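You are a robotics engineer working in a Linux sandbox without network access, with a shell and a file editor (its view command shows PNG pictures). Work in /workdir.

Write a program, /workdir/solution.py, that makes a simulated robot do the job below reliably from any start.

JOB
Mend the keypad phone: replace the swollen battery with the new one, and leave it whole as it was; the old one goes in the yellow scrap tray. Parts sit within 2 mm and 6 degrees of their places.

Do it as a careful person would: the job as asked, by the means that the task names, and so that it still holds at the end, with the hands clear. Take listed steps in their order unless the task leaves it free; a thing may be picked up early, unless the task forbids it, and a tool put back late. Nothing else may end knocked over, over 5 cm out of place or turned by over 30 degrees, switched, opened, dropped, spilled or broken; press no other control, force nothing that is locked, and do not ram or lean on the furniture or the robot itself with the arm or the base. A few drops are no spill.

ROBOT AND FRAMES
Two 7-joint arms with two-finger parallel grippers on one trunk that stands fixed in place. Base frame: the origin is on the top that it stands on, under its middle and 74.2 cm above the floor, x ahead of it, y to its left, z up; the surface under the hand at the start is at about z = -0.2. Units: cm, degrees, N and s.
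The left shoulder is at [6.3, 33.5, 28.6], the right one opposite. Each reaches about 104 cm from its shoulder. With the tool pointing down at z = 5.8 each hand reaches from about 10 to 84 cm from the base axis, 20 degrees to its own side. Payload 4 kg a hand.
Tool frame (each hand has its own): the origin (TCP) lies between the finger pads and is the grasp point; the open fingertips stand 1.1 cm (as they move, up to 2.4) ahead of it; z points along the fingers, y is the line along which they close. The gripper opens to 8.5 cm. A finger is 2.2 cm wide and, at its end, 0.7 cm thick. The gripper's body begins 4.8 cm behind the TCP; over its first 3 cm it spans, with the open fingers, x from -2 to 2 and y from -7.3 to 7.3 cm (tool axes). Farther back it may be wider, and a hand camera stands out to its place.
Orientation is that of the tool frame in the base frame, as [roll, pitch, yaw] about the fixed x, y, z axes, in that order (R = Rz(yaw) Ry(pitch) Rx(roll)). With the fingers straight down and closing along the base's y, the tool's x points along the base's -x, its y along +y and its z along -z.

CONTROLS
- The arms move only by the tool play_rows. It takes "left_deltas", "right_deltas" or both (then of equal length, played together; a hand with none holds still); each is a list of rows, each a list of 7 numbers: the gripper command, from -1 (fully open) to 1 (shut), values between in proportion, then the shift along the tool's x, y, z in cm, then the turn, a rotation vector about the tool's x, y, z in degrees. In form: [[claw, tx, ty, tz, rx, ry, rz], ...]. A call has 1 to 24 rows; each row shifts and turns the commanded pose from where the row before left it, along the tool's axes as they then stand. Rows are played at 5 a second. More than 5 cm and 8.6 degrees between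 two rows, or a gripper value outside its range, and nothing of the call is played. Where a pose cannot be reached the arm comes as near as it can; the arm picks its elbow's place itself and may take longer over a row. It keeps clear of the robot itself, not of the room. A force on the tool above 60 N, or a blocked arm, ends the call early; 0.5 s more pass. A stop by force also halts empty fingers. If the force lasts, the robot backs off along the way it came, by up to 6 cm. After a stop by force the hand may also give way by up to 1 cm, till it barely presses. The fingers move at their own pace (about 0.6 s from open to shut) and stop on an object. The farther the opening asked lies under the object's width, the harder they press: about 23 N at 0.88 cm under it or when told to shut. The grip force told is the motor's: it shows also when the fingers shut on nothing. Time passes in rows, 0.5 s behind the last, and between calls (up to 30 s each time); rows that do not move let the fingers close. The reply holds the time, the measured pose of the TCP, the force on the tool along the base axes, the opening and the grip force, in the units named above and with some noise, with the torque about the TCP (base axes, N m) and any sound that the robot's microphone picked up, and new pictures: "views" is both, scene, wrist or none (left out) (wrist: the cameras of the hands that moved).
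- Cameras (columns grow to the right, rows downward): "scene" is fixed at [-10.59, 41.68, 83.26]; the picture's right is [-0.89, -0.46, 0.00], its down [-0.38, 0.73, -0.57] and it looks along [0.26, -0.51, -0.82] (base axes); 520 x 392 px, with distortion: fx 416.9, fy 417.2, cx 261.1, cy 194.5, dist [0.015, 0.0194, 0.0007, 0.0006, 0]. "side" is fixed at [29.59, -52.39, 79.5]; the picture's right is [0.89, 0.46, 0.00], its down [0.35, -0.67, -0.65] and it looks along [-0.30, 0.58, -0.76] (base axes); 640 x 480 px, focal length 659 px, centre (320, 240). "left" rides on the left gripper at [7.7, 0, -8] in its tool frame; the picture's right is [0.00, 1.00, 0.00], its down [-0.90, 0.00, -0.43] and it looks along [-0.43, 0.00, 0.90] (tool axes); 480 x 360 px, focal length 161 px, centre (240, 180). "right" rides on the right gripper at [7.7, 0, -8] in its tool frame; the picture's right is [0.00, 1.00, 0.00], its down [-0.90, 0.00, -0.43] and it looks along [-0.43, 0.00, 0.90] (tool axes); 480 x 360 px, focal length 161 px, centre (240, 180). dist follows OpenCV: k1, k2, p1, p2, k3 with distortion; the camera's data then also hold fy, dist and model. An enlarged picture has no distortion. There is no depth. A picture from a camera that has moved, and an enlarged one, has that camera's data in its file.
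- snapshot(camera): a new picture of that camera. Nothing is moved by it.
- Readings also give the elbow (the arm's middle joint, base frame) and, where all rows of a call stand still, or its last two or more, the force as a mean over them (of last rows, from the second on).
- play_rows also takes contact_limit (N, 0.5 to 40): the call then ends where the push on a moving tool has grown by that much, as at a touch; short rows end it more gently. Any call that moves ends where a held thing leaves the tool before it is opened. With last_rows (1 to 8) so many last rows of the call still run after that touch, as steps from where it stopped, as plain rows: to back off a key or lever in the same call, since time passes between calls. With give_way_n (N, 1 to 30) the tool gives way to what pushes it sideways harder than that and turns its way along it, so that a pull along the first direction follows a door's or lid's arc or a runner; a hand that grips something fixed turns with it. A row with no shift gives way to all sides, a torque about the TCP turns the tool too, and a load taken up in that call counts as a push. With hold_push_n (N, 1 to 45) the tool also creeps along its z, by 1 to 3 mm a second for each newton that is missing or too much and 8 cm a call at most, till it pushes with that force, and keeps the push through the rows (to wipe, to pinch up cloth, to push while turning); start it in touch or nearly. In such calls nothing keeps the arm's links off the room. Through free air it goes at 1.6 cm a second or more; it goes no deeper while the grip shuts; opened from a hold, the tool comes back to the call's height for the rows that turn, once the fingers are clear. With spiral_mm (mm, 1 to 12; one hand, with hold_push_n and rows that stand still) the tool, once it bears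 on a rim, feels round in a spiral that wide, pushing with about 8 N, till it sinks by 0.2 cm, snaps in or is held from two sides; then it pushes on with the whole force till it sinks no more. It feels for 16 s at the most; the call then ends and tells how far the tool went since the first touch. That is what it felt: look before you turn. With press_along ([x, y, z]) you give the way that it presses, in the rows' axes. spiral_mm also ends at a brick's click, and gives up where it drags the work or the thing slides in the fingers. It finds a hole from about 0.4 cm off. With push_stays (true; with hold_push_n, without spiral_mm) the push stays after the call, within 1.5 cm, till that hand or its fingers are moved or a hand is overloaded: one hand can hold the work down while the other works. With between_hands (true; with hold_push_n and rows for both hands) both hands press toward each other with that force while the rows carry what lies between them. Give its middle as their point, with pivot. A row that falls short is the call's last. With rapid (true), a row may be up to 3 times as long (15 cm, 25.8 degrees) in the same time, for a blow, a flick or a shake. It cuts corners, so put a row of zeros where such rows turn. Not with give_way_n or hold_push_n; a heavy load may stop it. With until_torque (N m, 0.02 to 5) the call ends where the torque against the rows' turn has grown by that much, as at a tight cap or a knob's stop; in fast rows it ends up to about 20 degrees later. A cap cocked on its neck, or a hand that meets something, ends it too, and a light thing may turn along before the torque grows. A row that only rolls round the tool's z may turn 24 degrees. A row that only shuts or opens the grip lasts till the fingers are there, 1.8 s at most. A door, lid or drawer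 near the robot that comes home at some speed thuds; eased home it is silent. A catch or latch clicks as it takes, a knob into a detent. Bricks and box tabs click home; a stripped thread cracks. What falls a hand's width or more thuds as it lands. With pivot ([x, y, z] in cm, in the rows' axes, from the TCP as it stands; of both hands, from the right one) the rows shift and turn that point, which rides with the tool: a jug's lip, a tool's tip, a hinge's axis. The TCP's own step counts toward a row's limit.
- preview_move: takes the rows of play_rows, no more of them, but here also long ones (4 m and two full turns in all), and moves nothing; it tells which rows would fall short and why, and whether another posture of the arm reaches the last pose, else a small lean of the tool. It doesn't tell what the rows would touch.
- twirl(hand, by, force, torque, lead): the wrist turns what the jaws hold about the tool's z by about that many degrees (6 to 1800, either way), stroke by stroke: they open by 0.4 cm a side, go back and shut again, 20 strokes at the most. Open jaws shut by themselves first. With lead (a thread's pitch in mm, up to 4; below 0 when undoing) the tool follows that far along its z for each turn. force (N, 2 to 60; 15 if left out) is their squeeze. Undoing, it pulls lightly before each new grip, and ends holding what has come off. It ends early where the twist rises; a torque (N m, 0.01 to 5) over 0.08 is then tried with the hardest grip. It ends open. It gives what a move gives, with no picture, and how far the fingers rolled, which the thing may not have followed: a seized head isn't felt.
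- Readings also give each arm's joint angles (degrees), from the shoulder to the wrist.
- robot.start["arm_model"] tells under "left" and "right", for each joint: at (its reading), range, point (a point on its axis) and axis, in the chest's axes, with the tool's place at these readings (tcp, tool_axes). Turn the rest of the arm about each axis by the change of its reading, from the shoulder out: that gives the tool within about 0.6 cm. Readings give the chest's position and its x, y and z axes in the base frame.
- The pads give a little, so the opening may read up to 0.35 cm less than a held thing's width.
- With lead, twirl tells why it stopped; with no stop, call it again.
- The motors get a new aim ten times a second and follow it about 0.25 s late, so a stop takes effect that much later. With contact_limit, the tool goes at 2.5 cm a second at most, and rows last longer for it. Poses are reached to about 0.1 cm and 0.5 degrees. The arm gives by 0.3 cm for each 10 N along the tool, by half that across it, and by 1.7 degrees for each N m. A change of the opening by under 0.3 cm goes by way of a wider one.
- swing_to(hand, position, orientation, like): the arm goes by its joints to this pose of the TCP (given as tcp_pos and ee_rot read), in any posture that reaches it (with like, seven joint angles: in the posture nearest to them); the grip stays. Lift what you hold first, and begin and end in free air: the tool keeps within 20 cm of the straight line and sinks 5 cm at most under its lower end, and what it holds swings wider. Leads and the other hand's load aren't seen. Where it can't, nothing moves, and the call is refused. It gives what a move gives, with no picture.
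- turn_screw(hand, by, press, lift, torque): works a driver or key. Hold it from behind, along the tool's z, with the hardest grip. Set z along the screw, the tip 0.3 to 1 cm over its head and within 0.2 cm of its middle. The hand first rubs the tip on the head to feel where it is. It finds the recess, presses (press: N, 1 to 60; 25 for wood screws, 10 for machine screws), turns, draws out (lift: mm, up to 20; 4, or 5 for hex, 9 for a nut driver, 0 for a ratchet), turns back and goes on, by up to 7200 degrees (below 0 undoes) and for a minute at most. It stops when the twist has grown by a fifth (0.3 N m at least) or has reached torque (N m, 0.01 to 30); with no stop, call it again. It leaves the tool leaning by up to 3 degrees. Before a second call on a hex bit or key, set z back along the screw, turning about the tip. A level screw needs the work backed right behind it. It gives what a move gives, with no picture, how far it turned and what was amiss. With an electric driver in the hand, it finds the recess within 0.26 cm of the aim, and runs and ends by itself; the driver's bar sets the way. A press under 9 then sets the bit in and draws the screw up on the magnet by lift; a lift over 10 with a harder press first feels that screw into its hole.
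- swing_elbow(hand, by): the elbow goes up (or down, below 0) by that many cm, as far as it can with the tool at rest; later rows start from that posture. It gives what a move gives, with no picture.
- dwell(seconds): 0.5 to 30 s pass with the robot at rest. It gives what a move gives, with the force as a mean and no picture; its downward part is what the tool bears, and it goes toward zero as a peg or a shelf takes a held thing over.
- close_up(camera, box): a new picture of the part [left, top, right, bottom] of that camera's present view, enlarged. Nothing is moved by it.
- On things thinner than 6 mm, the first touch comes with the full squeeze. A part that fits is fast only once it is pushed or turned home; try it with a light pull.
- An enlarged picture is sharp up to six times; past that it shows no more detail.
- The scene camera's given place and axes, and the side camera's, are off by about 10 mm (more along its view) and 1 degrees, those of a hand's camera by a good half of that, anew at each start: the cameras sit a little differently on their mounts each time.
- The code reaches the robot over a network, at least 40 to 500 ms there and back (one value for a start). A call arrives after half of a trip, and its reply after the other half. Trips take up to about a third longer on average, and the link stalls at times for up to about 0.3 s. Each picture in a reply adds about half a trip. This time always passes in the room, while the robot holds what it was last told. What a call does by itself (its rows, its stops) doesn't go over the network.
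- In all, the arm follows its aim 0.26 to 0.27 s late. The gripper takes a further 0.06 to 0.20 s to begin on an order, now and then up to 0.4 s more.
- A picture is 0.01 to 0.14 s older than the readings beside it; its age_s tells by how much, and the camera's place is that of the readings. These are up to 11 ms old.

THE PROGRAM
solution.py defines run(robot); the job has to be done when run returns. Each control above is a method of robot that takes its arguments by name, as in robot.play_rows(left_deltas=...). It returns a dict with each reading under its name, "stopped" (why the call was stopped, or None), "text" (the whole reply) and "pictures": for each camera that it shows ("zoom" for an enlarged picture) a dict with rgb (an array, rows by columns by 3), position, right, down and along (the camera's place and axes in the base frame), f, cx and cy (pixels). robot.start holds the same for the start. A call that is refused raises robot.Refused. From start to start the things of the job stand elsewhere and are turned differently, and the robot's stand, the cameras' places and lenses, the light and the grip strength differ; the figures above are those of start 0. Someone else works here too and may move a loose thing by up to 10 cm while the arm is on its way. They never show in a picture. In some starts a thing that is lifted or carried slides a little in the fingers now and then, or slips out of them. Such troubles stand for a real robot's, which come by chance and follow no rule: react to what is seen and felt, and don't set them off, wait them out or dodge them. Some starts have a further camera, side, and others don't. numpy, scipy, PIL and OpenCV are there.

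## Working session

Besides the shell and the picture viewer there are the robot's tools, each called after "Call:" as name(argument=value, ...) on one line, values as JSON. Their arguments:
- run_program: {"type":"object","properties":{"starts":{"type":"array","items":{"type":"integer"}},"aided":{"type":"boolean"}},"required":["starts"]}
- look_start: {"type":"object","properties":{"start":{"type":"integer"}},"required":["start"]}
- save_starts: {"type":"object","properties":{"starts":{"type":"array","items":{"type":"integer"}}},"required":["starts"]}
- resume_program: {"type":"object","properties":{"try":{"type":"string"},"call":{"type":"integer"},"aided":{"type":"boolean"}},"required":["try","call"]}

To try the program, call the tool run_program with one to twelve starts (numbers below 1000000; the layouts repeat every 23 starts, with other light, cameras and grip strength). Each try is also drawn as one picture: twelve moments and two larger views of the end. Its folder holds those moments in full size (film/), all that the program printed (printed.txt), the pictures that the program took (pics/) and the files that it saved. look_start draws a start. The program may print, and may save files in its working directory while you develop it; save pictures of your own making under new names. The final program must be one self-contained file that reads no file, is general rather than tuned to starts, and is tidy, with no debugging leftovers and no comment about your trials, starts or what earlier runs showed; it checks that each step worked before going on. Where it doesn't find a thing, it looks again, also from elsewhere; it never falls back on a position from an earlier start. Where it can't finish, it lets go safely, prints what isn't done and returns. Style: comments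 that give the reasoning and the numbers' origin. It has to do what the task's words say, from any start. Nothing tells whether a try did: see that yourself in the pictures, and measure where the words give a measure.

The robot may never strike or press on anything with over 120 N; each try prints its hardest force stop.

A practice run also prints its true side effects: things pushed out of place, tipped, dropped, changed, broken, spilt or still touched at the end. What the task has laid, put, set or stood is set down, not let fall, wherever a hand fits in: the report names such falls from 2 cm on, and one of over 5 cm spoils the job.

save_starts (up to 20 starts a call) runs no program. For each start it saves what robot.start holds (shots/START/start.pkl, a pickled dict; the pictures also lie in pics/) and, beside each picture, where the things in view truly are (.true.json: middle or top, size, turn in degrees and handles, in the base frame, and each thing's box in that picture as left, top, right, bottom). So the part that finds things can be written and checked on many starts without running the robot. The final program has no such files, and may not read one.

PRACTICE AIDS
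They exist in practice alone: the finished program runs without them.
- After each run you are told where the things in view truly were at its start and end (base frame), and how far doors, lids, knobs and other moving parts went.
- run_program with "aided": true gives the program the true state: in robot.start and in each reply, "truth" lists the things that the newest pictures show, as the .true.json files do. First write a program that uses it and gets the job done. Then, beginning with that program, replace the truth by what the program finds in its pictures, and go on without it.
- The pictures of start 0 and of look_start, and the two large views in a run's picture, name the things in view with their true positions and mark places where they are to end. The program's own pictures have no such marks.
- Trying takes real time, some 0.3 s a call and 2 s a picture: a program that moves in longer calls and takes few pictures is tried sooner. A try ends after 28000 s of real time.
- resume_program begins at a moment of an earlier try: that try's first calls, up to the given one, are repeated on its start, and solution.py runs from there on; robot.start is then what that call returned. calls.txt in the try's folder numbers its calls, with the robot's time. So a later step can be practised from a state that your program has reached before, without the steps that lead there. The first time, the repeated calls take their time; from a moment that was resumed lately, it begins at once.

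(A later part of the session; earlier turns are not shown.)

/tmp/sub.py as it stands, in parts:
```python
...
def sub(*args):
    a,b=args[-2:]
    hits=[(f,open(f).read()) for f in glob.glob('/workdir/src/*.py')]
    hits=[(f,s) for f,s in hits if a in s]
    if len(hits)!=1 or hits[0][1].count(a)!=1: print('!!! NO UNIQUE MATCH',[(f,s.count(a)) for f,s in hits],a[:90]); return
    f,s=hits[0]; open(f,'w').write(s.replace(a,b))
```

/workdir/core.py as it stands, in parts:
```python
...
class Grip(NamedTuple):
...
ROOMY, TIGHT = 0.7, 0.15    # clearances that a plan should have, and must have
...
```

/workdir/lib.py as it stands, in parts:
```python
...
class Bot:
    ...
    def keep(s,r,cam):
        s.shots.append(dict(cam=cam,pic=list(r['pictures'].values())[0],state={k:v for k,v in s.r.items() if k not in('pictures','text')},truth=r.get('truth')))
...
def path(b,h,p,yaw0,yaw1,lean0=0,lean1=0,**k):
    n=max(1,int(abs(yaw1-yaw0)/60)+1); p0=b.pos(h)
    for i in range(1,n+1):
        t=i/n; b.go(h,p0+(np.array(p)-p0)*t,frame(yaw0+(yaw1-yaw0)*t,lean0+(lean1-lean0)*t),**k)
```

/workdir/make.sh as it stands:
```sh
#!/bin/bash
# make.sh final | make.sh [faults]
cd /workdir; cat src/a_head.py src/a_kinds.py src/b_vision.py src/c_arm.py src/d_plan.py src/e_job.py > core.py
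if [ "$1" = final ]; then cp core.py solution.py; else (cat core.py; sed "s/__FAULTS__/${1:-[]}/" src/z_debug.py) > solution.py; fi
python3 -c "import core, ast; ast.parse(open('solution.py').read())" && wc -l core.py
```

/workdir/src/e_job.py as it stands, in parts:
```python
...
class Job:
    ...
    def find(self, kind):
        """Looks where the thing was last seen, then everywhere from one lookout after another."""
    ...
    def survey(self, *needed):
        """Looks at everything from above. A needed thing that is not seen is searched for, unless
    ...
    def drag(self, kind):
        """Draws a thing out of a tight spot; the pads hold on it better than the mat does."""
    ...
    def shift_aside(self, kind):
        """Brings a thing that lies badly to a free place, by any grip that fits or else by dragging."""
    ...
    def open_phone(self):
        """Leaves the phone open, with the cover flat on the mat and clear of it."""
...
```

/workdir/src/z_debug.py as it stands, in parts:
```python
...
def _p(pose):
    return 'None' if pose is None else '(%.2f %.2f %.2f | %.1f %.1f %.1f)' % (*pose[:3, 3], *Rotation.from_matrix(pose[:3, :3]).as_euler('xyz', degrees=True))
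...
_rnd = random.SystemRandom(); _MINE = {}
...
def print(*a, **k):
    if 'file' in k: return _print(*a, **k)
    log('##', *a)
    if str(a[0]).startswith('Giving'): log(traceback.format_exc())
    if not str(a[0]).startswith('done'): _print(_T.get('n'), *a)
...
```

```bash
cd /workdir; cat src/z_debug.py; cat /tmp/p7.py /tmp/p8.py /tmp/sub.py /tmp/l.sh /tmp/show.py
```

```text
# ================= development logging only =================
import pickle, time as _time, traceback, sys
np.set_printoptions(precision=2, suppress=True, linewidth=200)
_LOG = open('log.txt', 'w'); _SHOTS = []; _T = {}
def log(*a):
    print(*a, file=_LOG, flush=True)
def _p(pose):
    return 'None' if pose is None else '(%.2f %.2f %.2f | %.1f %.1f %.1f)' % (*pose[:3, 3], *Rotation.from_matrix(pose[:3, :3]).as_euler('xyz', degrees=True))
_NAMES = {'phone': 'red keypad phone', 'open phone': 'red keypad phone', 'cover': 'battery cover', 'scrap tray': 'yellow scrap tray'}
def _truth(kind):
    t = _T.get('truth', {}).get(_NAMES.get(kind.name, kind.name))
    return '' if t is None else 'TRUE (%.1f %.1f %.1f | tilt %s yaw %s)' % (*t['centre'][:2], t['foot_top_z'][0], t['tilt'], t['yaw'])
_call = Link.call
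def call(self, control, **k):
    r = _call(self, control, **k); _T['n'] = _T.get('n', 0) + 1
    if 'truth' in r and r.get('pictures'): _T['truth'] = {t['name']: t for t in r['truth']}
    if control == 'close_up': _T['pic'] = r['pictures']['zoom']; return r
    h = k.get('hand') or ('left' if 'left_deltas' in k else 'right')
    extra = [l for l in r['text'].split('\n') if not l.startswith(('time', 'left_', 'right_', 'chest', 'left joints', 'right joints', 'stops so', 'stopped in'))]
    log('  %d %.0fs %s %s' % (_T['n'], r['time'], h[0], control[:5]), *r[h + '_tcp_pos'], '|', *r[h + '_ee_rot'], '|F', r[h + '_force'][2], '|g', r[h + '_finger_gap'], r[h + '_finger_force'], '|J', *[int(v) for v in r[h + '_joint angles']], '|ex', int(r[h + '_elbow'][0]),
        (r['stopped'] or '').replace('the force on the tool changed by as much as was asked', 'touch').split('; the comm')[0][:150], *extra)
    _T['ex'] = max(_T.get('ex', 0), r[h + '_elbow'][0])
    return r
Link.call = call
_look = Arm.look
def look(self, kind=None, pose=None, **k):
    v = _look(self, kind, pose, **k)
    pic = dict(_T['pic']); pic['rgb'] = cv2.imencode('.png', pic['rgb'])[1]
    _SHOTS.append(dict(pic=pic, tool=v.tool, gap=v.gap, mount=self.mount, arm=self.name, kind=kind and kind.name, pose=pose, held=self.held and self.held.name, grip=self.grip, truth=_T.get('truth'), call=_T['n'], fits=[]))
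    log('  %d LOOK #%d' % (_T['n'], len(_SHOTS) - 1), kind and kind.name)
    return v
Arm.look = look
_recognise = recognise
def recognise(kind, guess, view):
    _T['quiet'] = True; pose = _recognise(kind, guess, view); _T['quiet'] = False
    log('    SEE', kind.name, _p(pose), _truth(kind), '' if pose is None else 'match %.2f signs %s' % (_fit(kind, pose, [view], (1e-3,) * 6, .2)[1], np.array([view.share(c, pose, s) for c, s, _, _ in kind.signs])))
    _SHOTS[-1]['fits'].append((kind.name, pose))
    return pose
_fit = fit
def fit(kind, guess, views, spread, reach=0.8):
    pose, match = _fit(kind, guess, views, spread, reach)
    if not _T.get('quiet'):
        log('    FIT', kind.name, _p(pose), 'from', _p(guess), _truth(kind), 'match %.2f' % match, 'shows %.2f' % views[0].shows(kind, pose)); _SHOTS[-1]['fits'].append((kind.name, pose))
    return pose, match
_calibrate = calibrate
def calibrate(kind, views, poses):
    m, p, mis = _calibrate(kind, views, poses); log('    CAL', _p(m), _p(p), _truth(kind), 'misfit %.3f' % mis); return m, p, mis
def _wrap(cls, name, show=lambda r: r):
    f = getattr(cls, name)
    def g(self, *a, **k):
        t = _time.process_time(); r = f(self, *a, **k); log('   ', name.upper(), show(r), '%.1fs' % (_time.process_time() - t)); return r
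    setattr(cls, name, g)
_wrap(Bench, 'plan', lambda m: m and (m.arm.name, _p(m.grip), _p(m.goal)))
_wrap(Bench, 'plan_drag', lambda m: m and (m.arm.name, _p(m.grip), _p(m.goal))); _wrap(Bench, 'spare_place', _p); _wrap(Job, 'is_scrapped')
_wrap(Arm, 'lower'); _wrap(Arm, 'hold_down'); _wrap(Job, 'press_home'); _wrap(Job, 'phone_hangs_on')
import random
FAULTS = __FAULTS__
_rnd = random.SystemRandom(); _MINE = {}
for group in FAULTS:
    name, n, lo, hi = _rnd.choice(group); _MINE[name, n] = _rnd.uniform(lo, hi)
_carry = Job.carry
def carry(self, goal):
    arm = self.arm; kind = arm.held; n = _T[kind.name] = _T.get(kind.name, 0) + 1
    if (kind.name, n) not in _MINE: return _carry(self, goal)
    way = self.bench.route(arm, kind, arm.grip, arm.stance, arm.stance_for(goal @ arm.grip))[0]
    k = int(round(_MINE[kind.name, n] * (len(way) - 1)))
    arm.follow(way[:1], step=0.4); arm.follow(way[:k + 1], step=1.5)
    print('INJECT', kind.name, n, '%.2f' % _MINE[kind.name, n], _p(arm.held_pose))
    arm.open(kind.width_in(arm.grip) + 0.9)
    raise Dropped(kind, arm.held_pose)
Job.carry = carry
_print = print
def print(*a, **k):
    if 'file' in k: return _print(*a, **k)
    log('##', *a)
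    if str(a[0]).startswith('Giving'): log(traceback.format_exc())
    if not str(a[0]).startswith('done'): _print(_T.get('n'), *a)
_run = run
def run(robot):
    t = _time.process_time()
    try: _run(robot)
    except Exception: _print(traceback.format_exc()[-700:]); log(traceback.format_exc())
    _print('cpu %.0f looks %d elbow %.0f' % (_time.process_time() - t, len(_SHOTS), _T['ex']))
    pickle.dump(_SHOTS, open('shots.pkl', 'wb'))
import sys; sys.path.insert(0,'/tmp')
from p import *
import collections
what=sys.argv[1]; rng=np.random.default_rng(int(sys.argv[2])); N=int(sys.argv[3]); cnt=collections.Counter()
for i in range(N):
    s=int(rng.integers(23)); job,b=setup(s); arms=[job.right,job.left]
    if what!='phone':
        b.lies[OPEN_PHONE]=WORK_PLACES[0]; del b.lies[PHONE]; job.phone=OPEN_PHONE
        if s in (2,11,16): b.lies[COVER]=pose_of(2.7,16.2,yaw=-115) if s!=11 else pose_of(.2,19.2,yaw=-85)
        else: b.lies[COVER]=b.spare_place(holding(job,COVER,WORK_PLACES[0]@COVER_SEAT,np.linalg.inv(COVER_SEAT)@PULL_GRIP))
    kind={'phone':PHONE,'open':OPEN_PHONE,'cover':COVER,'new':NEW_BATTERY}[what]; p0=b.lies[kind]
    for _ in range(200):
        a=rng.uniform(0,2*np.pi); r=rng.uniform(5,10); p=pose_of(p0[0,3]+r*np.cos(a),p0[1,3]+r*np.sin(a),yaw=heading(p0)+rng.uniform(-20,20))
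        if b.gaps(kind,p)[1:].min()>0.5 and apply(p,kind.footprint())[:,0].max()<23.4: break
    b.lies[kind]=p; t0=time.time()
    if what in('phone','open'):
        if job.suits(p,TIGHT): r='suits'
        else:
            free=[q for q in WORK_PLACES if b.is_free(kind,q,1.0)]; goals=list(itertools.islice((q for q in free if job.suits(q,ROOMY)),2))
            r='direct' if b.plan(kind,goals,arms,kind.grips) else None
    else: r='direct' if b.plan(kind,[WORK_PLACES[0]@(BAY if what=='new' else COVER_SEAT)],arms,kind.grips[:1]) else None
    if r is None: r='aside' if b.plan(kind,[p],arms,kind.grips) else 'drag' if b.plan_drag(kind,arms) else 'NONE'
    cnt[r]+=1
    if r in('drag','NONE'): print(what,s,p[:2,3],round(heading(p)),r,'fixed %.1f'%b.gaps(kind,p)[0],'%.0fs'%(time.time()-t0),flush=True)
print(what,dict(cnt))
import sys; sys.path.insert(0,'/tmp')
from p import *
def parts(b,arm,stances,gap,but):
    way=blend(stances,2.,15.); pts=carried(way,hand_points(round(gap,1))).reshape(-1,3)
    oh=box_distance(pts*[1,-arm.side,1],PARK[:3]-[7,8,2],PARK[:3]+[11,8,40]).min()
    wrist=carried(way,[-WRIST_TO_TCP*UP])[:,0,:2]; oa=np.linalg.norm(wrist-arm.shoulder[:2]*[1,-1],axis=1).min()-12
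    return 'J %.1f fix %.1f oh %.1f oa %.1f'%(arm.joint_room(way)/4,b.fixed_distance(pts),oh,oa),{k.name[:5]:round(float(b.distance(k,pts).min()),1) for k in b.lies if k not in but}
def case(s,kind,x,y,yaw):
    job,b=setup(s); b.lies[OPEN_PHONE]=WORK_PLACES[0]; del b.lies[PHONE]; job.phone=OPEN_PHONE; b.lies[COVER]=pose_of(15.7,7.2,yaw=-115)
    b.lies[kind]=pose_of(x,y,yaw=yaw); return job,b
if __name__=='__main__':
  for s,kind,x,y,yaw in [(19,NEW_BATTERY,16.2,-25.8,-86),(12,NEW_BATTERY,11.2,-26.6,-71),(19,COVER,11.6,.2,-117),(9,COVER,14.6,4.3,-170),(21,COVER,12.6,1.1,-122)]:
    job,b=case(s,kind,x,y,yaw); p=b.lies[kind]; out=[]
    for g in [Grip(sh,.15,l,e) for e in (False,True) for sh in ((0,1.4,-1.4,2.8,-2.8) if not e else (0,1,-1)) for l in (0,15,-15,27,-27)]:
        for arm in (job.left,job.right):
            for t in (0,180):
                G=grip_pose(kind,t,g); st=arm.stance_for(gripping_tool(kind,p,G))
                out.append((round(b.room_to_grip(arm,kind,p,G),1),arm.name,t,tuple(g),st,G,arm))
    out.sort(key=lambda o:-o[0]); print(s,kind.name,x,y,b.gaps(kind,p))
    for o in out[:2]+[o for o in out if o[3][2]==0][:1]: print('   ',*o[:4],*parts(b,o[6],[backed(o[4]),o[4]],open_gap(kind,o[5]),[kind]))
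import glob
def sub(*args):
    a,b=args[-2:]
    hits=[(f,open(f).read()) for f in glob.glob('/workdir/src/*.py')]
    hits=[(f,s) for f,s in hits if a in s]
    if len(hits)!=1 or hits[0][1].count(a)!=1: print('!!! NO UNIQUE MATCH',[(f,s.count(a)) for f,s in hits],a[:90]); return
    f,s=hits[0]; open(f,'w').write(s.replace(a,b))
#!/bin/bash
# run from to
awk -v a=$2 -v b=$3 '/^  [0-9]+ /{n=$1} n>=a&&n<=b' /workdir/runs/$1/log.txt | sed -e 's/ hardest press.*//' -e 's/ play_//' -e 's/|J.*|ex/|ex/' -e 's/stopped in row \([0-9]*\) ([a-z]* hand):/\1/' | cut -c1-${4:-170}
import sys,pickle; sys.path.insert(0,'/workdir')
from core import *
import core
KINDS={k.name:k for k in (PHONE,OPEN_PHONE,COVER,NEW_BATTERY,OLD_BATTERY,TRAY)}
def load(run):
    S=pickle.load(open(f'/workdir/runs/{run}/shots.pkl','rb'))
    for s in S: s['pic']['rgb']=cv2.imdecode(s['pic']['rgb'],1)
    return S
def view(s): return View(s['pic'],s['tool'],s['gap'],s['mount'])
def draw(s,fits=None,img=None,k=1):
    v=view(s); im=(s['pic']['rgb'][...,::-1] if img is None else img).copy(); im=cv2.resize(im,None,fx=k,fy=k,interpolation=cv2.INTER_CUBIC)
    for name,pose in (s['fits'] if fits is None else fits):
        if pose is None: continue
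        for p in v.project(apply(pose,v.outline(KINDS[name],pose)[0])): cv2.circle(im,tuple(int(x) for x in p*k),1,(0,255,0),-1)
    return im
def sheet(ims,cols=3,w=480,out='/tmp/m.png'):
    ims=[cv2.resize(i,(w,w*3//4),interpolation=cv2.INTER_AREA) for i in ims]
    ims+= [0*ims[0]]*(-len(ims)%cols)
    cv2.imwrite(out,np.vstack([np.hstack(ims[i:i+cols]) for i in range(0,len(ims),cols)]))
if __name__=='__main__':
    S=load(sys.argv[1]); ims=[]
    for n in sys.argv[2:]:
        im=draw(S[int(n)]); cv2.putText(im,n,(5,25),0,.9,(255,255,255),2); ims.append(im)
    sheet(ims,cols=min(3,len(ims)) if len(ims)!=4 else 2,w=480 if len(ims)>4 or len(ims)==3 else 640)
```

```bash
cd /workdir; cat > /tmp/e11.py <<'EOF'
import sys; sys.path.insert(0,'/tmp')
from sub import sub
sub('''    """A part that leans on something can be taken only near its low end or its low side."""
    return (*(Grip(shift, tips) for shift in (0, along, -along)),
            *(Grip(shift, tips, by_ends=True) for shift in (0, across, -across)),
            *(Grip(shift, tips) for shift in (1.5 * along, -1.5 * along)),
            *(Grip(shift, tips, by_ends=True) for shift in (1.7 * across, -1.7 * across)))
''','''    """A part that leans on something can be taken only near its low end or its low side, and one
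    that lies close to the trunk only with the hand leaning away."""
    return (*(Grip(shift, tips) for shift in (0, along, -along)),
            *(Grip(shift, tips, by_ends=True) for shift in (0, across, -across)),
            *(Grip(shift, tips) for shift in (1.5 * along, -1.5 * along)),
            *(Grip(shift, tips, by_ends=True) for shift in (1.7 * across, -1.7 * across)),
            *(Grip(shift * np.sign(lean), tips, lean, by_ends) for lean in (15, -15, 27, -27)
              for shift, by_ends in ((0, False), (0, True), (along, False), (across, True))))
''')
EOF
python3 /tmp/e11.py; ./make.sh; (python3 /tmp/p7.py cover 1 40 > /tmp/o1.txt 2>&1 &  python3 /tmp/p7.py new 1 30 > /tmp/o2.txt 2>&1; wait); cat /tmp/o1.txt /tmp/o2.txt; python3 /tmp/p8.py
```

```text
1547 core.py
cover 19 [9.4 2.4] -123 NONE fixed -0.4 4s
cover {'aside': 25, 'direct': 14, 'NONE': 1}
new {'aside': 22, 'direct': 8}
19 new battery 16.2 -25.8 [ 4.  30.3  1.5 12.4 25.9]
    1.3 left 0 (-1.4, 0.15, -15, False) J 3.9 fix 2.4 oh 1.3 oa 7.7 {'scrap': 24.2, 'stand': 1.8, 'open ': 10.0, 'cover': 20.7}
    0.8 right 180 (1, 0.15, 27, True) J 1.0 fix 0.8 oh 46.3 oa 51.3 {'scrap': 27.2, 'stand': 1.0, 'open ': 9.3, 'cover': 22.2}
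    -0.1 left 0 (-2.8, 0.15, 0, False) J 10.4 fix 1.0 oh -0.1 oa 2.1 {'scrap': 25.8, 'stand': 0.4, 'open ': 11.2, 'cover': 22.5}
12 new battery 11.2 -26.6 [ 0.4 31.8  1.9 13.6 26.7]
    0.4 left 180 (-1.4, 0.15, -15, False) J 4.3 fix 0.4 oh 9.3 oa 4.0 {'scrap': 22.1, 'stand': 1.4, 'open ': 9.1, 'cover': 19.2}
    0.4 left 0 (-1.4, 0.15, -27, False) J 0.4 fix 0.6 oh 8.8 oa 10.0 {'scrap': 23.3, 'stand': 1.4, 'open ': 9.8, 'cover': 20.5}
    -2.0 left 180 (-2.8, 0.15, 0, False) J 4.4 fix -0.1 oh 6.3 oa -2.0 {'scrap': 23.6, 'stand': 0.3, 'open ': 10.7, 'cover': 20.9}
19 cover 11.6 0.2 [ 2.3  3.4 10.1  8.1  1.9]
    2.1 left 180 (0, 0.15, 27, True) J 5.8 fix 2.1 oh 16.0 oa 20.5 {'scrap': 4.0, 'new b': 6.5, 'stand': 5.6, 'open ': 2.5}
    2.1 right 180 (0, 0.15, 27, True) J 3.6 fix 2.1 oh 24.4 oa 31.7 {'scrap': 4.0, 'new b': 6.5, 'stand': 5.6, 'open ': 2.5}
    -0.1 left 0 (1, 0.15, 0, True) J 2.4 fix -0.1 oh 19.4 oa 21.4 {'scrap': 3.4, 'new b': 7.1, 'stand': 6.3, 'open ': 2.4}
9 cover 14.6 4.3 [ 3.4  1.4 15.7 13.7  1.3]
    0.8 right 180 (0, 0.15, -27, True) J 9.2 fix 1.0 oh 7.6 oa 0.8 {'scrap': 1.2, 'new b': 17.0, 'stand': 15.0, 'open ': 3.7}
    0.8 right 180 (-1, 0.15, -15, True) J 10.1 fix 0.8 oh 8.9 oa 7.1 {'scrap': 1.2, 'new b': 17.8, 'stand': 15.8, 'open ': 4.5}
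    -0.2 left 0 (0, 0.15, 0, False) J 1.5 fix 0.1 oh 26.4 oa 26.3 {'scrap': -0.2, 'new b': 12.4, 'stand': 11.0, 'open ': 0.1}
21 cover 12.6 1.1 [ 2.9  2.8 11.   9.   1.3]
    2.3 left 180 (0, 0.15, 27, True) J 5.1 fix 2.3 oh 15.7 oa 20.5 {'scrap': 4.3, 'new b': 7.4, 'stand': 6.3, 'open ': 2.6}
    2.3 right 180 (0, 0.15, 27, True) J 3.6 fix 2.3 oh 23.6 oa 32.0 {'scrap': 4.3, 'new b': 7.4, 'stand': 6.3, 'open ': 2.6}
    -0.1 left 0 (1, 0.15, 0, True) J 2.2 fix -0.1 oh 19.8 oa 22.4 {'scrap': 4.9, 'new b': 8.1, 'stand': 7.1, 'open ': 2.3}
```

```bash
cd /workdir; cat > /tmp/e12.py <<'EOF'
import sys; sys.path.insert(0,'/tmp')
from sub import sub
sub('''        Grips that close along a slope of over 7 degrees come last, as they tend to squeeze a part
        out, and one that has failed twice is passed over."""
        pose = self.lies[kind]
        options = sorted(itertools.product((ROOMY, TIGHT), grips, arms, (0, 180)),
                         key=lambda option: abs(pose[2, 0 if option[1].by_ends else 1]) > np.sin(np.radians(7)))
        for wanted, choice, arm, turn in options:
''','''        A grip that has failed twice is passed over."""
        pose = self.lies[kind]

        def drawbacks(grip):
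            """Leaning pads touch a thin part only with their corners, and pads that close along a
            slope of over 7 degrees tend to squeeze it out."""
            return kind.is_part and grip.lean != 0, abs(pose[2, 0 if grip.by_ends else 1]) > np.sin(np.radians(7))
        options = itertools.product((ROOMY, TIGHT), grips, arms, (0, 180))
        for wanted, choice, arm, turn in sorted(options, key=lambda option: drawbacks(option[1])):
''')
EOF
python3 /tmp/e12.py
cat >> src/z_debug.py <<'EOF'
_fetch = Job.fetch
def fetch(self, kind, seat, arms):
    how = _MINE.pop(('lean ' + kind.name, 0), None), _MINE.pop(('drag ' + kind.name, 0), None)
    if how[0] is not None:
        self.open_phone(); self.find(kind); keep = kind.grips
        g = [g for g in keep if g.lean]; _rnd.shuffle(g); kind.grips = (*g,)
        _gp = grip_pose
        globals()['grip_pose'] = lambda k, turn=0, grip=None: _gp(k, turn, grip or (keep[0] if k is kind else None))
        print('INJECT lean', kind.name)
        try: self.shift_aside(kind)
        finally: kind.grips = keep; globals()['grip_pose'] = _gp
    if how[1] is not None:
        self.open_phone(); self.find(kind)
        if self.bench.lies[kind][2, 3] > .5: self.shift_aside(kind)
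        print('INJECT drag', kind.name, _p(self.bench.lies[kind])); self.drag(kind); print('aimed', _p(self.bench.lies[kind])); self.survey(kind); print('got', _p(self.bench.lies[kind]))
    return _fetch(self, kind, seat, arms)
Job.fetch = fetch
EOF
./make.sh "[[('lean cover',0,0,1),('drag cover',0,0,1)],[('lean new battery',0,0,1),('drag new battery',0,0,1)]]"; python3 /tmp/p.py 0 | tail -30
```

```text
1550 core.py
0 tray [ 5.  14.7] cover (array([15.7,  7.2]), -115) 0.6s back r scrap ('r', -115) new l
2 tray [13.3 14. ] cover (array([ 2.7, 16.2]), -115) 9.8s back r scrap ('r', -145) new l
4 tray [ 4.8 13.8] cover (array([15.7,  7.2]), -115) 0.7s back r scrap ('r', -145) new l
6 tray [ 3.5 15.5] cover (array([15.7,  7.2]), -115) 0.5s back r scrap ('r', -145) new l
8 tray [ 9.2 18.5] cover (array([15.7,  7.2]), -115) 0.6s back r scrap ('r', -145) new l
10 tray [10.5 16.1] cover (array([18.2,  6.2]), -175) 1.7s back r scrap ('r', -145) new l
12 tray [ 8.7 14.6] cover (array([18.2,  6.2]), -175) 1.9s back r scrap ('r', -145) new l
14 tray [ 3.9 17.9] cover (array([15.7,  7.2]), -115) 0.7s back r scrap ('r', -145) new l
16 tray [13.5 13.3] cover (array([ 3.2, 16.2]), -115) 8.8s back r scrap ('r', -145) new l
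18 tray [ 6.8 17.1] cover (array([15.7,  7.2]), -115) 0.6s back r scrap ('r', -145) new l
20 tray [ 8.5 19.1] cover (array([15.7,  7.2]), -115) 0.6s back r scrap ('r', -145) new l
22 tray [ 7.6 15.3] cover (array([15.7,  7.2]), -115) 0.5s back r scrap ('r', -145) new l
```

Call:
run_program(starts=[85,102,103,104,105,106], aided=true)

```text
start 85: the program ran to its end; ended at 514 s after 283 calls; force stops 0; side effects: none; picture: runs/041_start85/film.png
truly, at the start (base frame, cm): red keypad phone middle [15.2, -5.5, 0.9], turned -95.0 degrees; new battery middle [12.5, -17.0, 1.5], turned -90.0 degrees; battery cover middle [15.0, -7.1, 1.3], turned -95.0 degrees; scrap top [13.5, 13.3, 0.4], turned -87.0 degrees; enamel mug middle [37.0, -31.0, 3.8], turned -125.0 degrees; leaflet middle [33.6, 4.9, 13.1], turned -93.0 degrees; bench supply middle [12.9, -51.5, 6.6], turned -90.0 degrees; yellow scrap tray middle [13.5, 13.3, 1.5], turned -87.0 degrees
truly, at the end (base frame, cm): red keypad phone middle [15.0, -5.4, 0.9], turned -95.0 degrees; new battery middle [14.9, -6.9, 1.2], turned -95.0 degrees; battery cover middle [14.9, -7.0, 1.3], turned -95.0 degrees; swollen battery middle [13.4, 13.4, 0.7], turned -146.0 degrees; scrap top [13.5, 13.3, 0.4], turned -87.0 degrees; enamel mug middle [37.0, -31.0, 3.8], turned -125.0 degrees; bench supply middle [12.9, -51.5, 6.6], turned -90.0 degrees; sticky notes middle [35.0, 48.0, 0.3], turned -73.0 degrees; leaflet middle [33.6, 4.9, 13.1], turned -93.0 degrees; yellow scrap tray middle [13.5, 13.3, 1.5], turned -87.0 degrees; back shell middle [4.2, 57.5, 1.4], turned -90.0 degrees; red plug middle [-5.5, -47.0, 0.3], turned 0.0 degrees
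140 INJECT lean new battery
206 INJECT drag cover (2.80 16.31 -0.00 | 0.0 0.0 -114.7)
219 aimed (1.00 18.25 0.00 | 0.0 0.0 -114.7)
223 got (1.49 17.99 -0.00 | 0.0 -0.0 -114.5)
cpu 59 looks 85 elbow 28

start 102: the program ran to its end; ended at 642 s after 298 calls; force stops 0; side effects: none; picture: runs/041_start102/film.png
truly, at the start (base frame, cm): red keypad phone middle [11.7, -2.5, 0.9], turned -61.0 degrees; new battery middle [12.5, -17.0, 1.5], turned -90.0 degrees; battery cover middle [12.4, -3.9, 1.3], turned -61.0 degrees; scrap top [10.5, 16.1, 0.4], turned -101.0 degrees; enamel mug middle [37.0, -31.0, 3.8], turned -125.0 degrees; leaflet middle [33.2, 1.0, 13.1], turned -92.0 degrees; bench supply middle [12.9, -51.5, 6.6], turned -90.0 degrees; yellow scrap tray middle [10.5, 16.1, 1.5], turned -101.0 degrees
truly, at the end (base frame, cm): red keypad phone middle [11.5, -2.3, 0.9], turned -61.0 degrees; new battery middle [12.3, -3.6, 1.2], turned -60.0 degrees; battery cover middle [12.3, -3.7, 1.3], turned -61.0 degrees; swollen battery middle [10.5, 16.1, 0.7], turned -144.0 degrees; scrap top [10.5, 16.1, 0.4], turned -101.0 degrees; enamel mug middle [37.0, -31.0, 3.8], turned -125.0 degrees; bench supply middle [12.9, -51.5, 6.6], turned -90.0 degrees; sticky notes middle [35.0, 48.0, 0.3], turned -73.0 degrees; yellow scrap tray middle [10.5, 16.1, 1.5], turned -101.0 degrees; leaflet middle [33.2, 1.0, 13.1], turned -92.0 degrees; back shell middle [4.2, 57.5, 1.4], turned -90.0 degrees; red plug middle [-5.5, -47.0, 0.3], turned 0.0 degrees
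169 INJECT drag new battery (4.80 -16.73 -0.00 | 0.0 0.0 -89.7)
179 aimed (3.25 -18.75 0.00 | 0.0 0.0 -89.7)
184 got (3.31 -18.66 -0.00 | 0.0 0.0 -89.7)
198 the new battery slipped out of the fingers
237 INJECT drag cover (18.17 6.37 -0.00 | -0.0 -0.0 -114.6)
237 no hand has room to move the cover
cpu 54 looks 92 elbow 28

start 103: the program ran to its end; ended at 580 s after 316 calls; force stops 0; side effects: none; picture: runs/041_start103/film.png
truly, at the start (base frame, cm): red keypad phone middle [14.9, -1.2, 0.9], turned -100.0 degrees; new battery middle [12.5, -17.0, 1.5], turned -90.0 degrees; battery cover middle [14.7, -2.8, 1.3], turned -100.0 degrees; scrap top [10.1, 14.7, 0.4], turned -100.0 degrees; leaflet middle [34.4, 0.8, 13.1], turned -89.0 degrees; enamel mug middle [37.0, -31.0, 3.8], turned -125.0 degrees; yellow scrap tray middle [10.1, 14.7, 1.5], turned -100.0 degrees
truly, at the end (base frame, cm): red keypad phone middle [15.0, -0.9, 0.9], turned -100.0 degrees; new battery middle [14.8, -2.4, 1.2], turned -100.0 degrees; battery cover middle [14.7, -2.5, 1.3], turned -100.0 degrees; swollen battery middle [10.1, 14.7, 0.7], turned -146.0 degrees; scrap top [10.1, 14.7, 0.4], turned -100.0 degrees; enamel mug middle [37.0, -31.0, 3.8], turned -125.0 degrees; bench supply middle [12.9, -51.5, 6.6], turned -90.0 degrees; sticky notes middle [35.0, 48.0, 0.3], turned -73.0 degrees; yellow scrap tray middle [10.1, 14.7, 1.5], turned -100.0 degrees; leaflet middle [34.4, 0.8, 13.1], turned -89.0 degrees; back shell middle [4.2, 57.5, 1.4], turned -90.0 degrees
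159 INJECT drag new battery (4.68 -16.74 -0.00 | 0.0 0.0 -89.9)
169 aimed (2.25 -17.75 0.00 | 0.0 0.0 -89.9)
174 got (2.43 -17.72 -0.00 | 0.0 0.0 -89.8)
196 the new battery slipped out of the fingers
233 INJECT lean cover
cpu 61 looks 100 elbow 28

start 104: the program ran to its end; ended at 452 s after 261 calls; force stops 0; side effects: none; picture: runs/041_start104/film.png
truly, at the start (base frame, cm): red keypad phone middle [11.1, -4.3, 0.9], turned -106.0 degrees; new battery middle [12.5, -17.0, 1.5], turned -90.0 degrees; battery cover middle [10.7, -5.8, 1.3], turned -106.0 degrees; scrap top [8.7, 14.6, 0.4], turned -91.0 degrees; leaflet middle [34.8, 0.2, 13.1], turned -90.0 degrees; enamel mug middle [37.0, -31.0, 3.8], turned -125.0 degrees; yellow scrap tray middle [8.7, 14.6, 1.5], turned -91.0 degrees; bench supply middle [12.9, -51.5, 6.6], turned -90.0 degrees
truly, at the end (base frame, cm): red keypad phone middle [11.1, -4.2, 0.9], turned -107.0 degrees; new battery middle [10.6, -5.7, 1.2], turned -107.0 degrees; battery cover middle [10.6, -5.7, 1.3], turned -107.0 degrees; swollen battery middle [8.6, 14.7, 0.7], turned -145.0 degrees; scrap top [8.7, 14.6, 0.4], turned -91.0 degrees; enamel mug middle [37.0, -31.0, 3.8], turned -125.0 degrees; bench supply middle [12.9, -51.5, 6.6], turned -90.0 degrees; sticky notes middle [35.0, 48.0, 0.3], turned -73.0 degrees; yellow scrap tray middle [8.7, 14.6, 1.5], turned -91.0 degrees; leaflet middle [35.4, 0.6, 13.1], turned -90.0 degrees; back shell middle [4.2, 57.5, 1.4], turned -90.0 degrees; red plug middle [-5.5, -47.0, 0.3], turned 0.0 degrees
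137 INJECT lean new battery
200 INJECT drag cover (18.52 6.63 -0.00 | -0.0 -0.0 -175.3)
200 no hand has room to move the cover
cpu 48 looks 82 elbow 28

start 105: the program ran to its end; ended at 564 s after 278 calls; force stops 0; side effects: none; picture: runs/041_start105/film.png
truly, at the start (base frame, cm): red keypad phone middle [13.5, -1.7, 0.9], turned -113.0 degrees; new battery middle [12.5, -17.0, 1.5], turned -90.0 degrees; battery cover middle [12.9, -3.2, 1.3], turned -113.0 degrees; scrap top [9.2, 14.7, 0.4], turned -67.0 degrees; leaflet middle [33.7, -0.5, 13.1], turned -92.0 degrees; enamel mug middle [37.0, -31.0, 3.8], turned -125.0 degrees; yellow scrap tray middle [9.2, 14.7, 1.5], turned -67.0 degrees
truly, at the end (base frame, cm): red keypad phone middle [13.6, -1.8, 0.9], turned -114.0 degrees; new battery middle [13.0, -3.2, 1.2], turned -114.0 degrees; battery cover middle [12.9, -3.3, 1.3], turned -114.0 degrees; swollen battery middle [9.3, 14.8, 0.7], turned -146.0 degrees; scrap top [9.2, 14.7, 0.4], turned -67.0 degrees; enamel mug middle [37.0, -31.0, 3.8], turned -125.0 degrees; bench supply middle [12.9, -51.5, 6.6], turned -90.0 degrees; sticky notes middle [35.0, 48.0, 0.3], turned -73.0 degrees; yellow scrap tray middle [9.2, 14.7, 1.5], turned -67.0 degrees; leaflet middle [33.6, -0.9, 13.1], turned -92.0 degrees; back shell middle [4.2, 57.5, 1.4], turned -90.0 degrees; red plug middle [-5.5, -47.0, 0.3], turned 0.0 degrees
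165 INJECT drag new battery (4.75 -16.72 -0.00 | 0.0 0.0 -89.7)
175 aimed (2.25 -16.75 0.00 | 0.0 0.0 -89.7)
180 got (2.34 -16.73 -0.00 | 0.0 0.0 -89.8)
215 INJECT drag cover (18.17 6.20 -0.00 | -0.0 0.0 -26.3)
215 no hand has room to move the cover
cpu 54 looks 86 elbow 28

start 106: the program ran to its end; ended at 654 s after 282 calls; force stops 0; side effects: none; picture: runs/041_start106/film.png
truly, at the start (base frame, cm): red keypad phone middle [10.1, -1.5, 0.9], turned -95.0 degrees; new battery middle [12.5, -17.0, 1.5], turned -90.0 degrees; battery cover middle [10.0, -3.1, 1.3], turned -95.0 degrees; scrap top [3.9, 17.9, 0.4], turned -83.0 degrees; leaflet middle [33.1, 3.6, 13.1], turned -90.0 degrees; enamel mug middle [37.0, -31.0, 3.8], turned -125.0 degrees
truly, at the end (base frame, cm): red keypad phone middle [10.1, -1.3, 0.9], turned -94.0 degrees; new battery middle [10.1, -2.8, 1.2], turned -94.0 degrees; battery cover middle [10.0, -2.9, 1.3], turned -94.0 degrees; swollen battery middle [3.9, 17.9, 0.7], turned -145.0 degrees; scrap top [3.9, 17.9, 0.4], turned -83.0 degrees; enamel mug middle [37.0, -31.0, 3.8], turned -125.0 degrees; bench supply middle [12.9, -51.5, 6.6], turned -90.0 degrees; sticky notes middle [35.0, 48.0, 0.3], turned -73.0 degrees; leaflet middle [33.1, 3.6, 13.1], turned -90.0 degrees; yellow scrap tray middle [3.9, 17.9, 1.5], turned -83.0 degrees; back shell middle [4.2, 57.5, 1.4], turned -90.0 degrees; red plug middle [-5.5, -47.0, 0.3], turned 0.0 degrees
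159 INJECT drag new battery (4.79 -16.99 -0.00 | 0.0 0.0 -89.9)
169 aimed (3.25 -19.00 0.00 | 0.0 0.0 -89.9)
174 got (3.29 -19.04 -0.00 | 0.0 0.0 -89.8)
209 INJECT drag cover (14.90 6.05 -0.00 | 0.0 -0.0 -114.7)
218 aimed (16.75 8.00 0.00 | 0.0 0.0 -114.7)
222 got (16.16 7.18 -0.00 | 0.0 -0.0 -114.7)
cpu 62 looks 89 elbow 28
```

```bash
cd /workdir; ./make.sh
```

```text
1550 core.py
```

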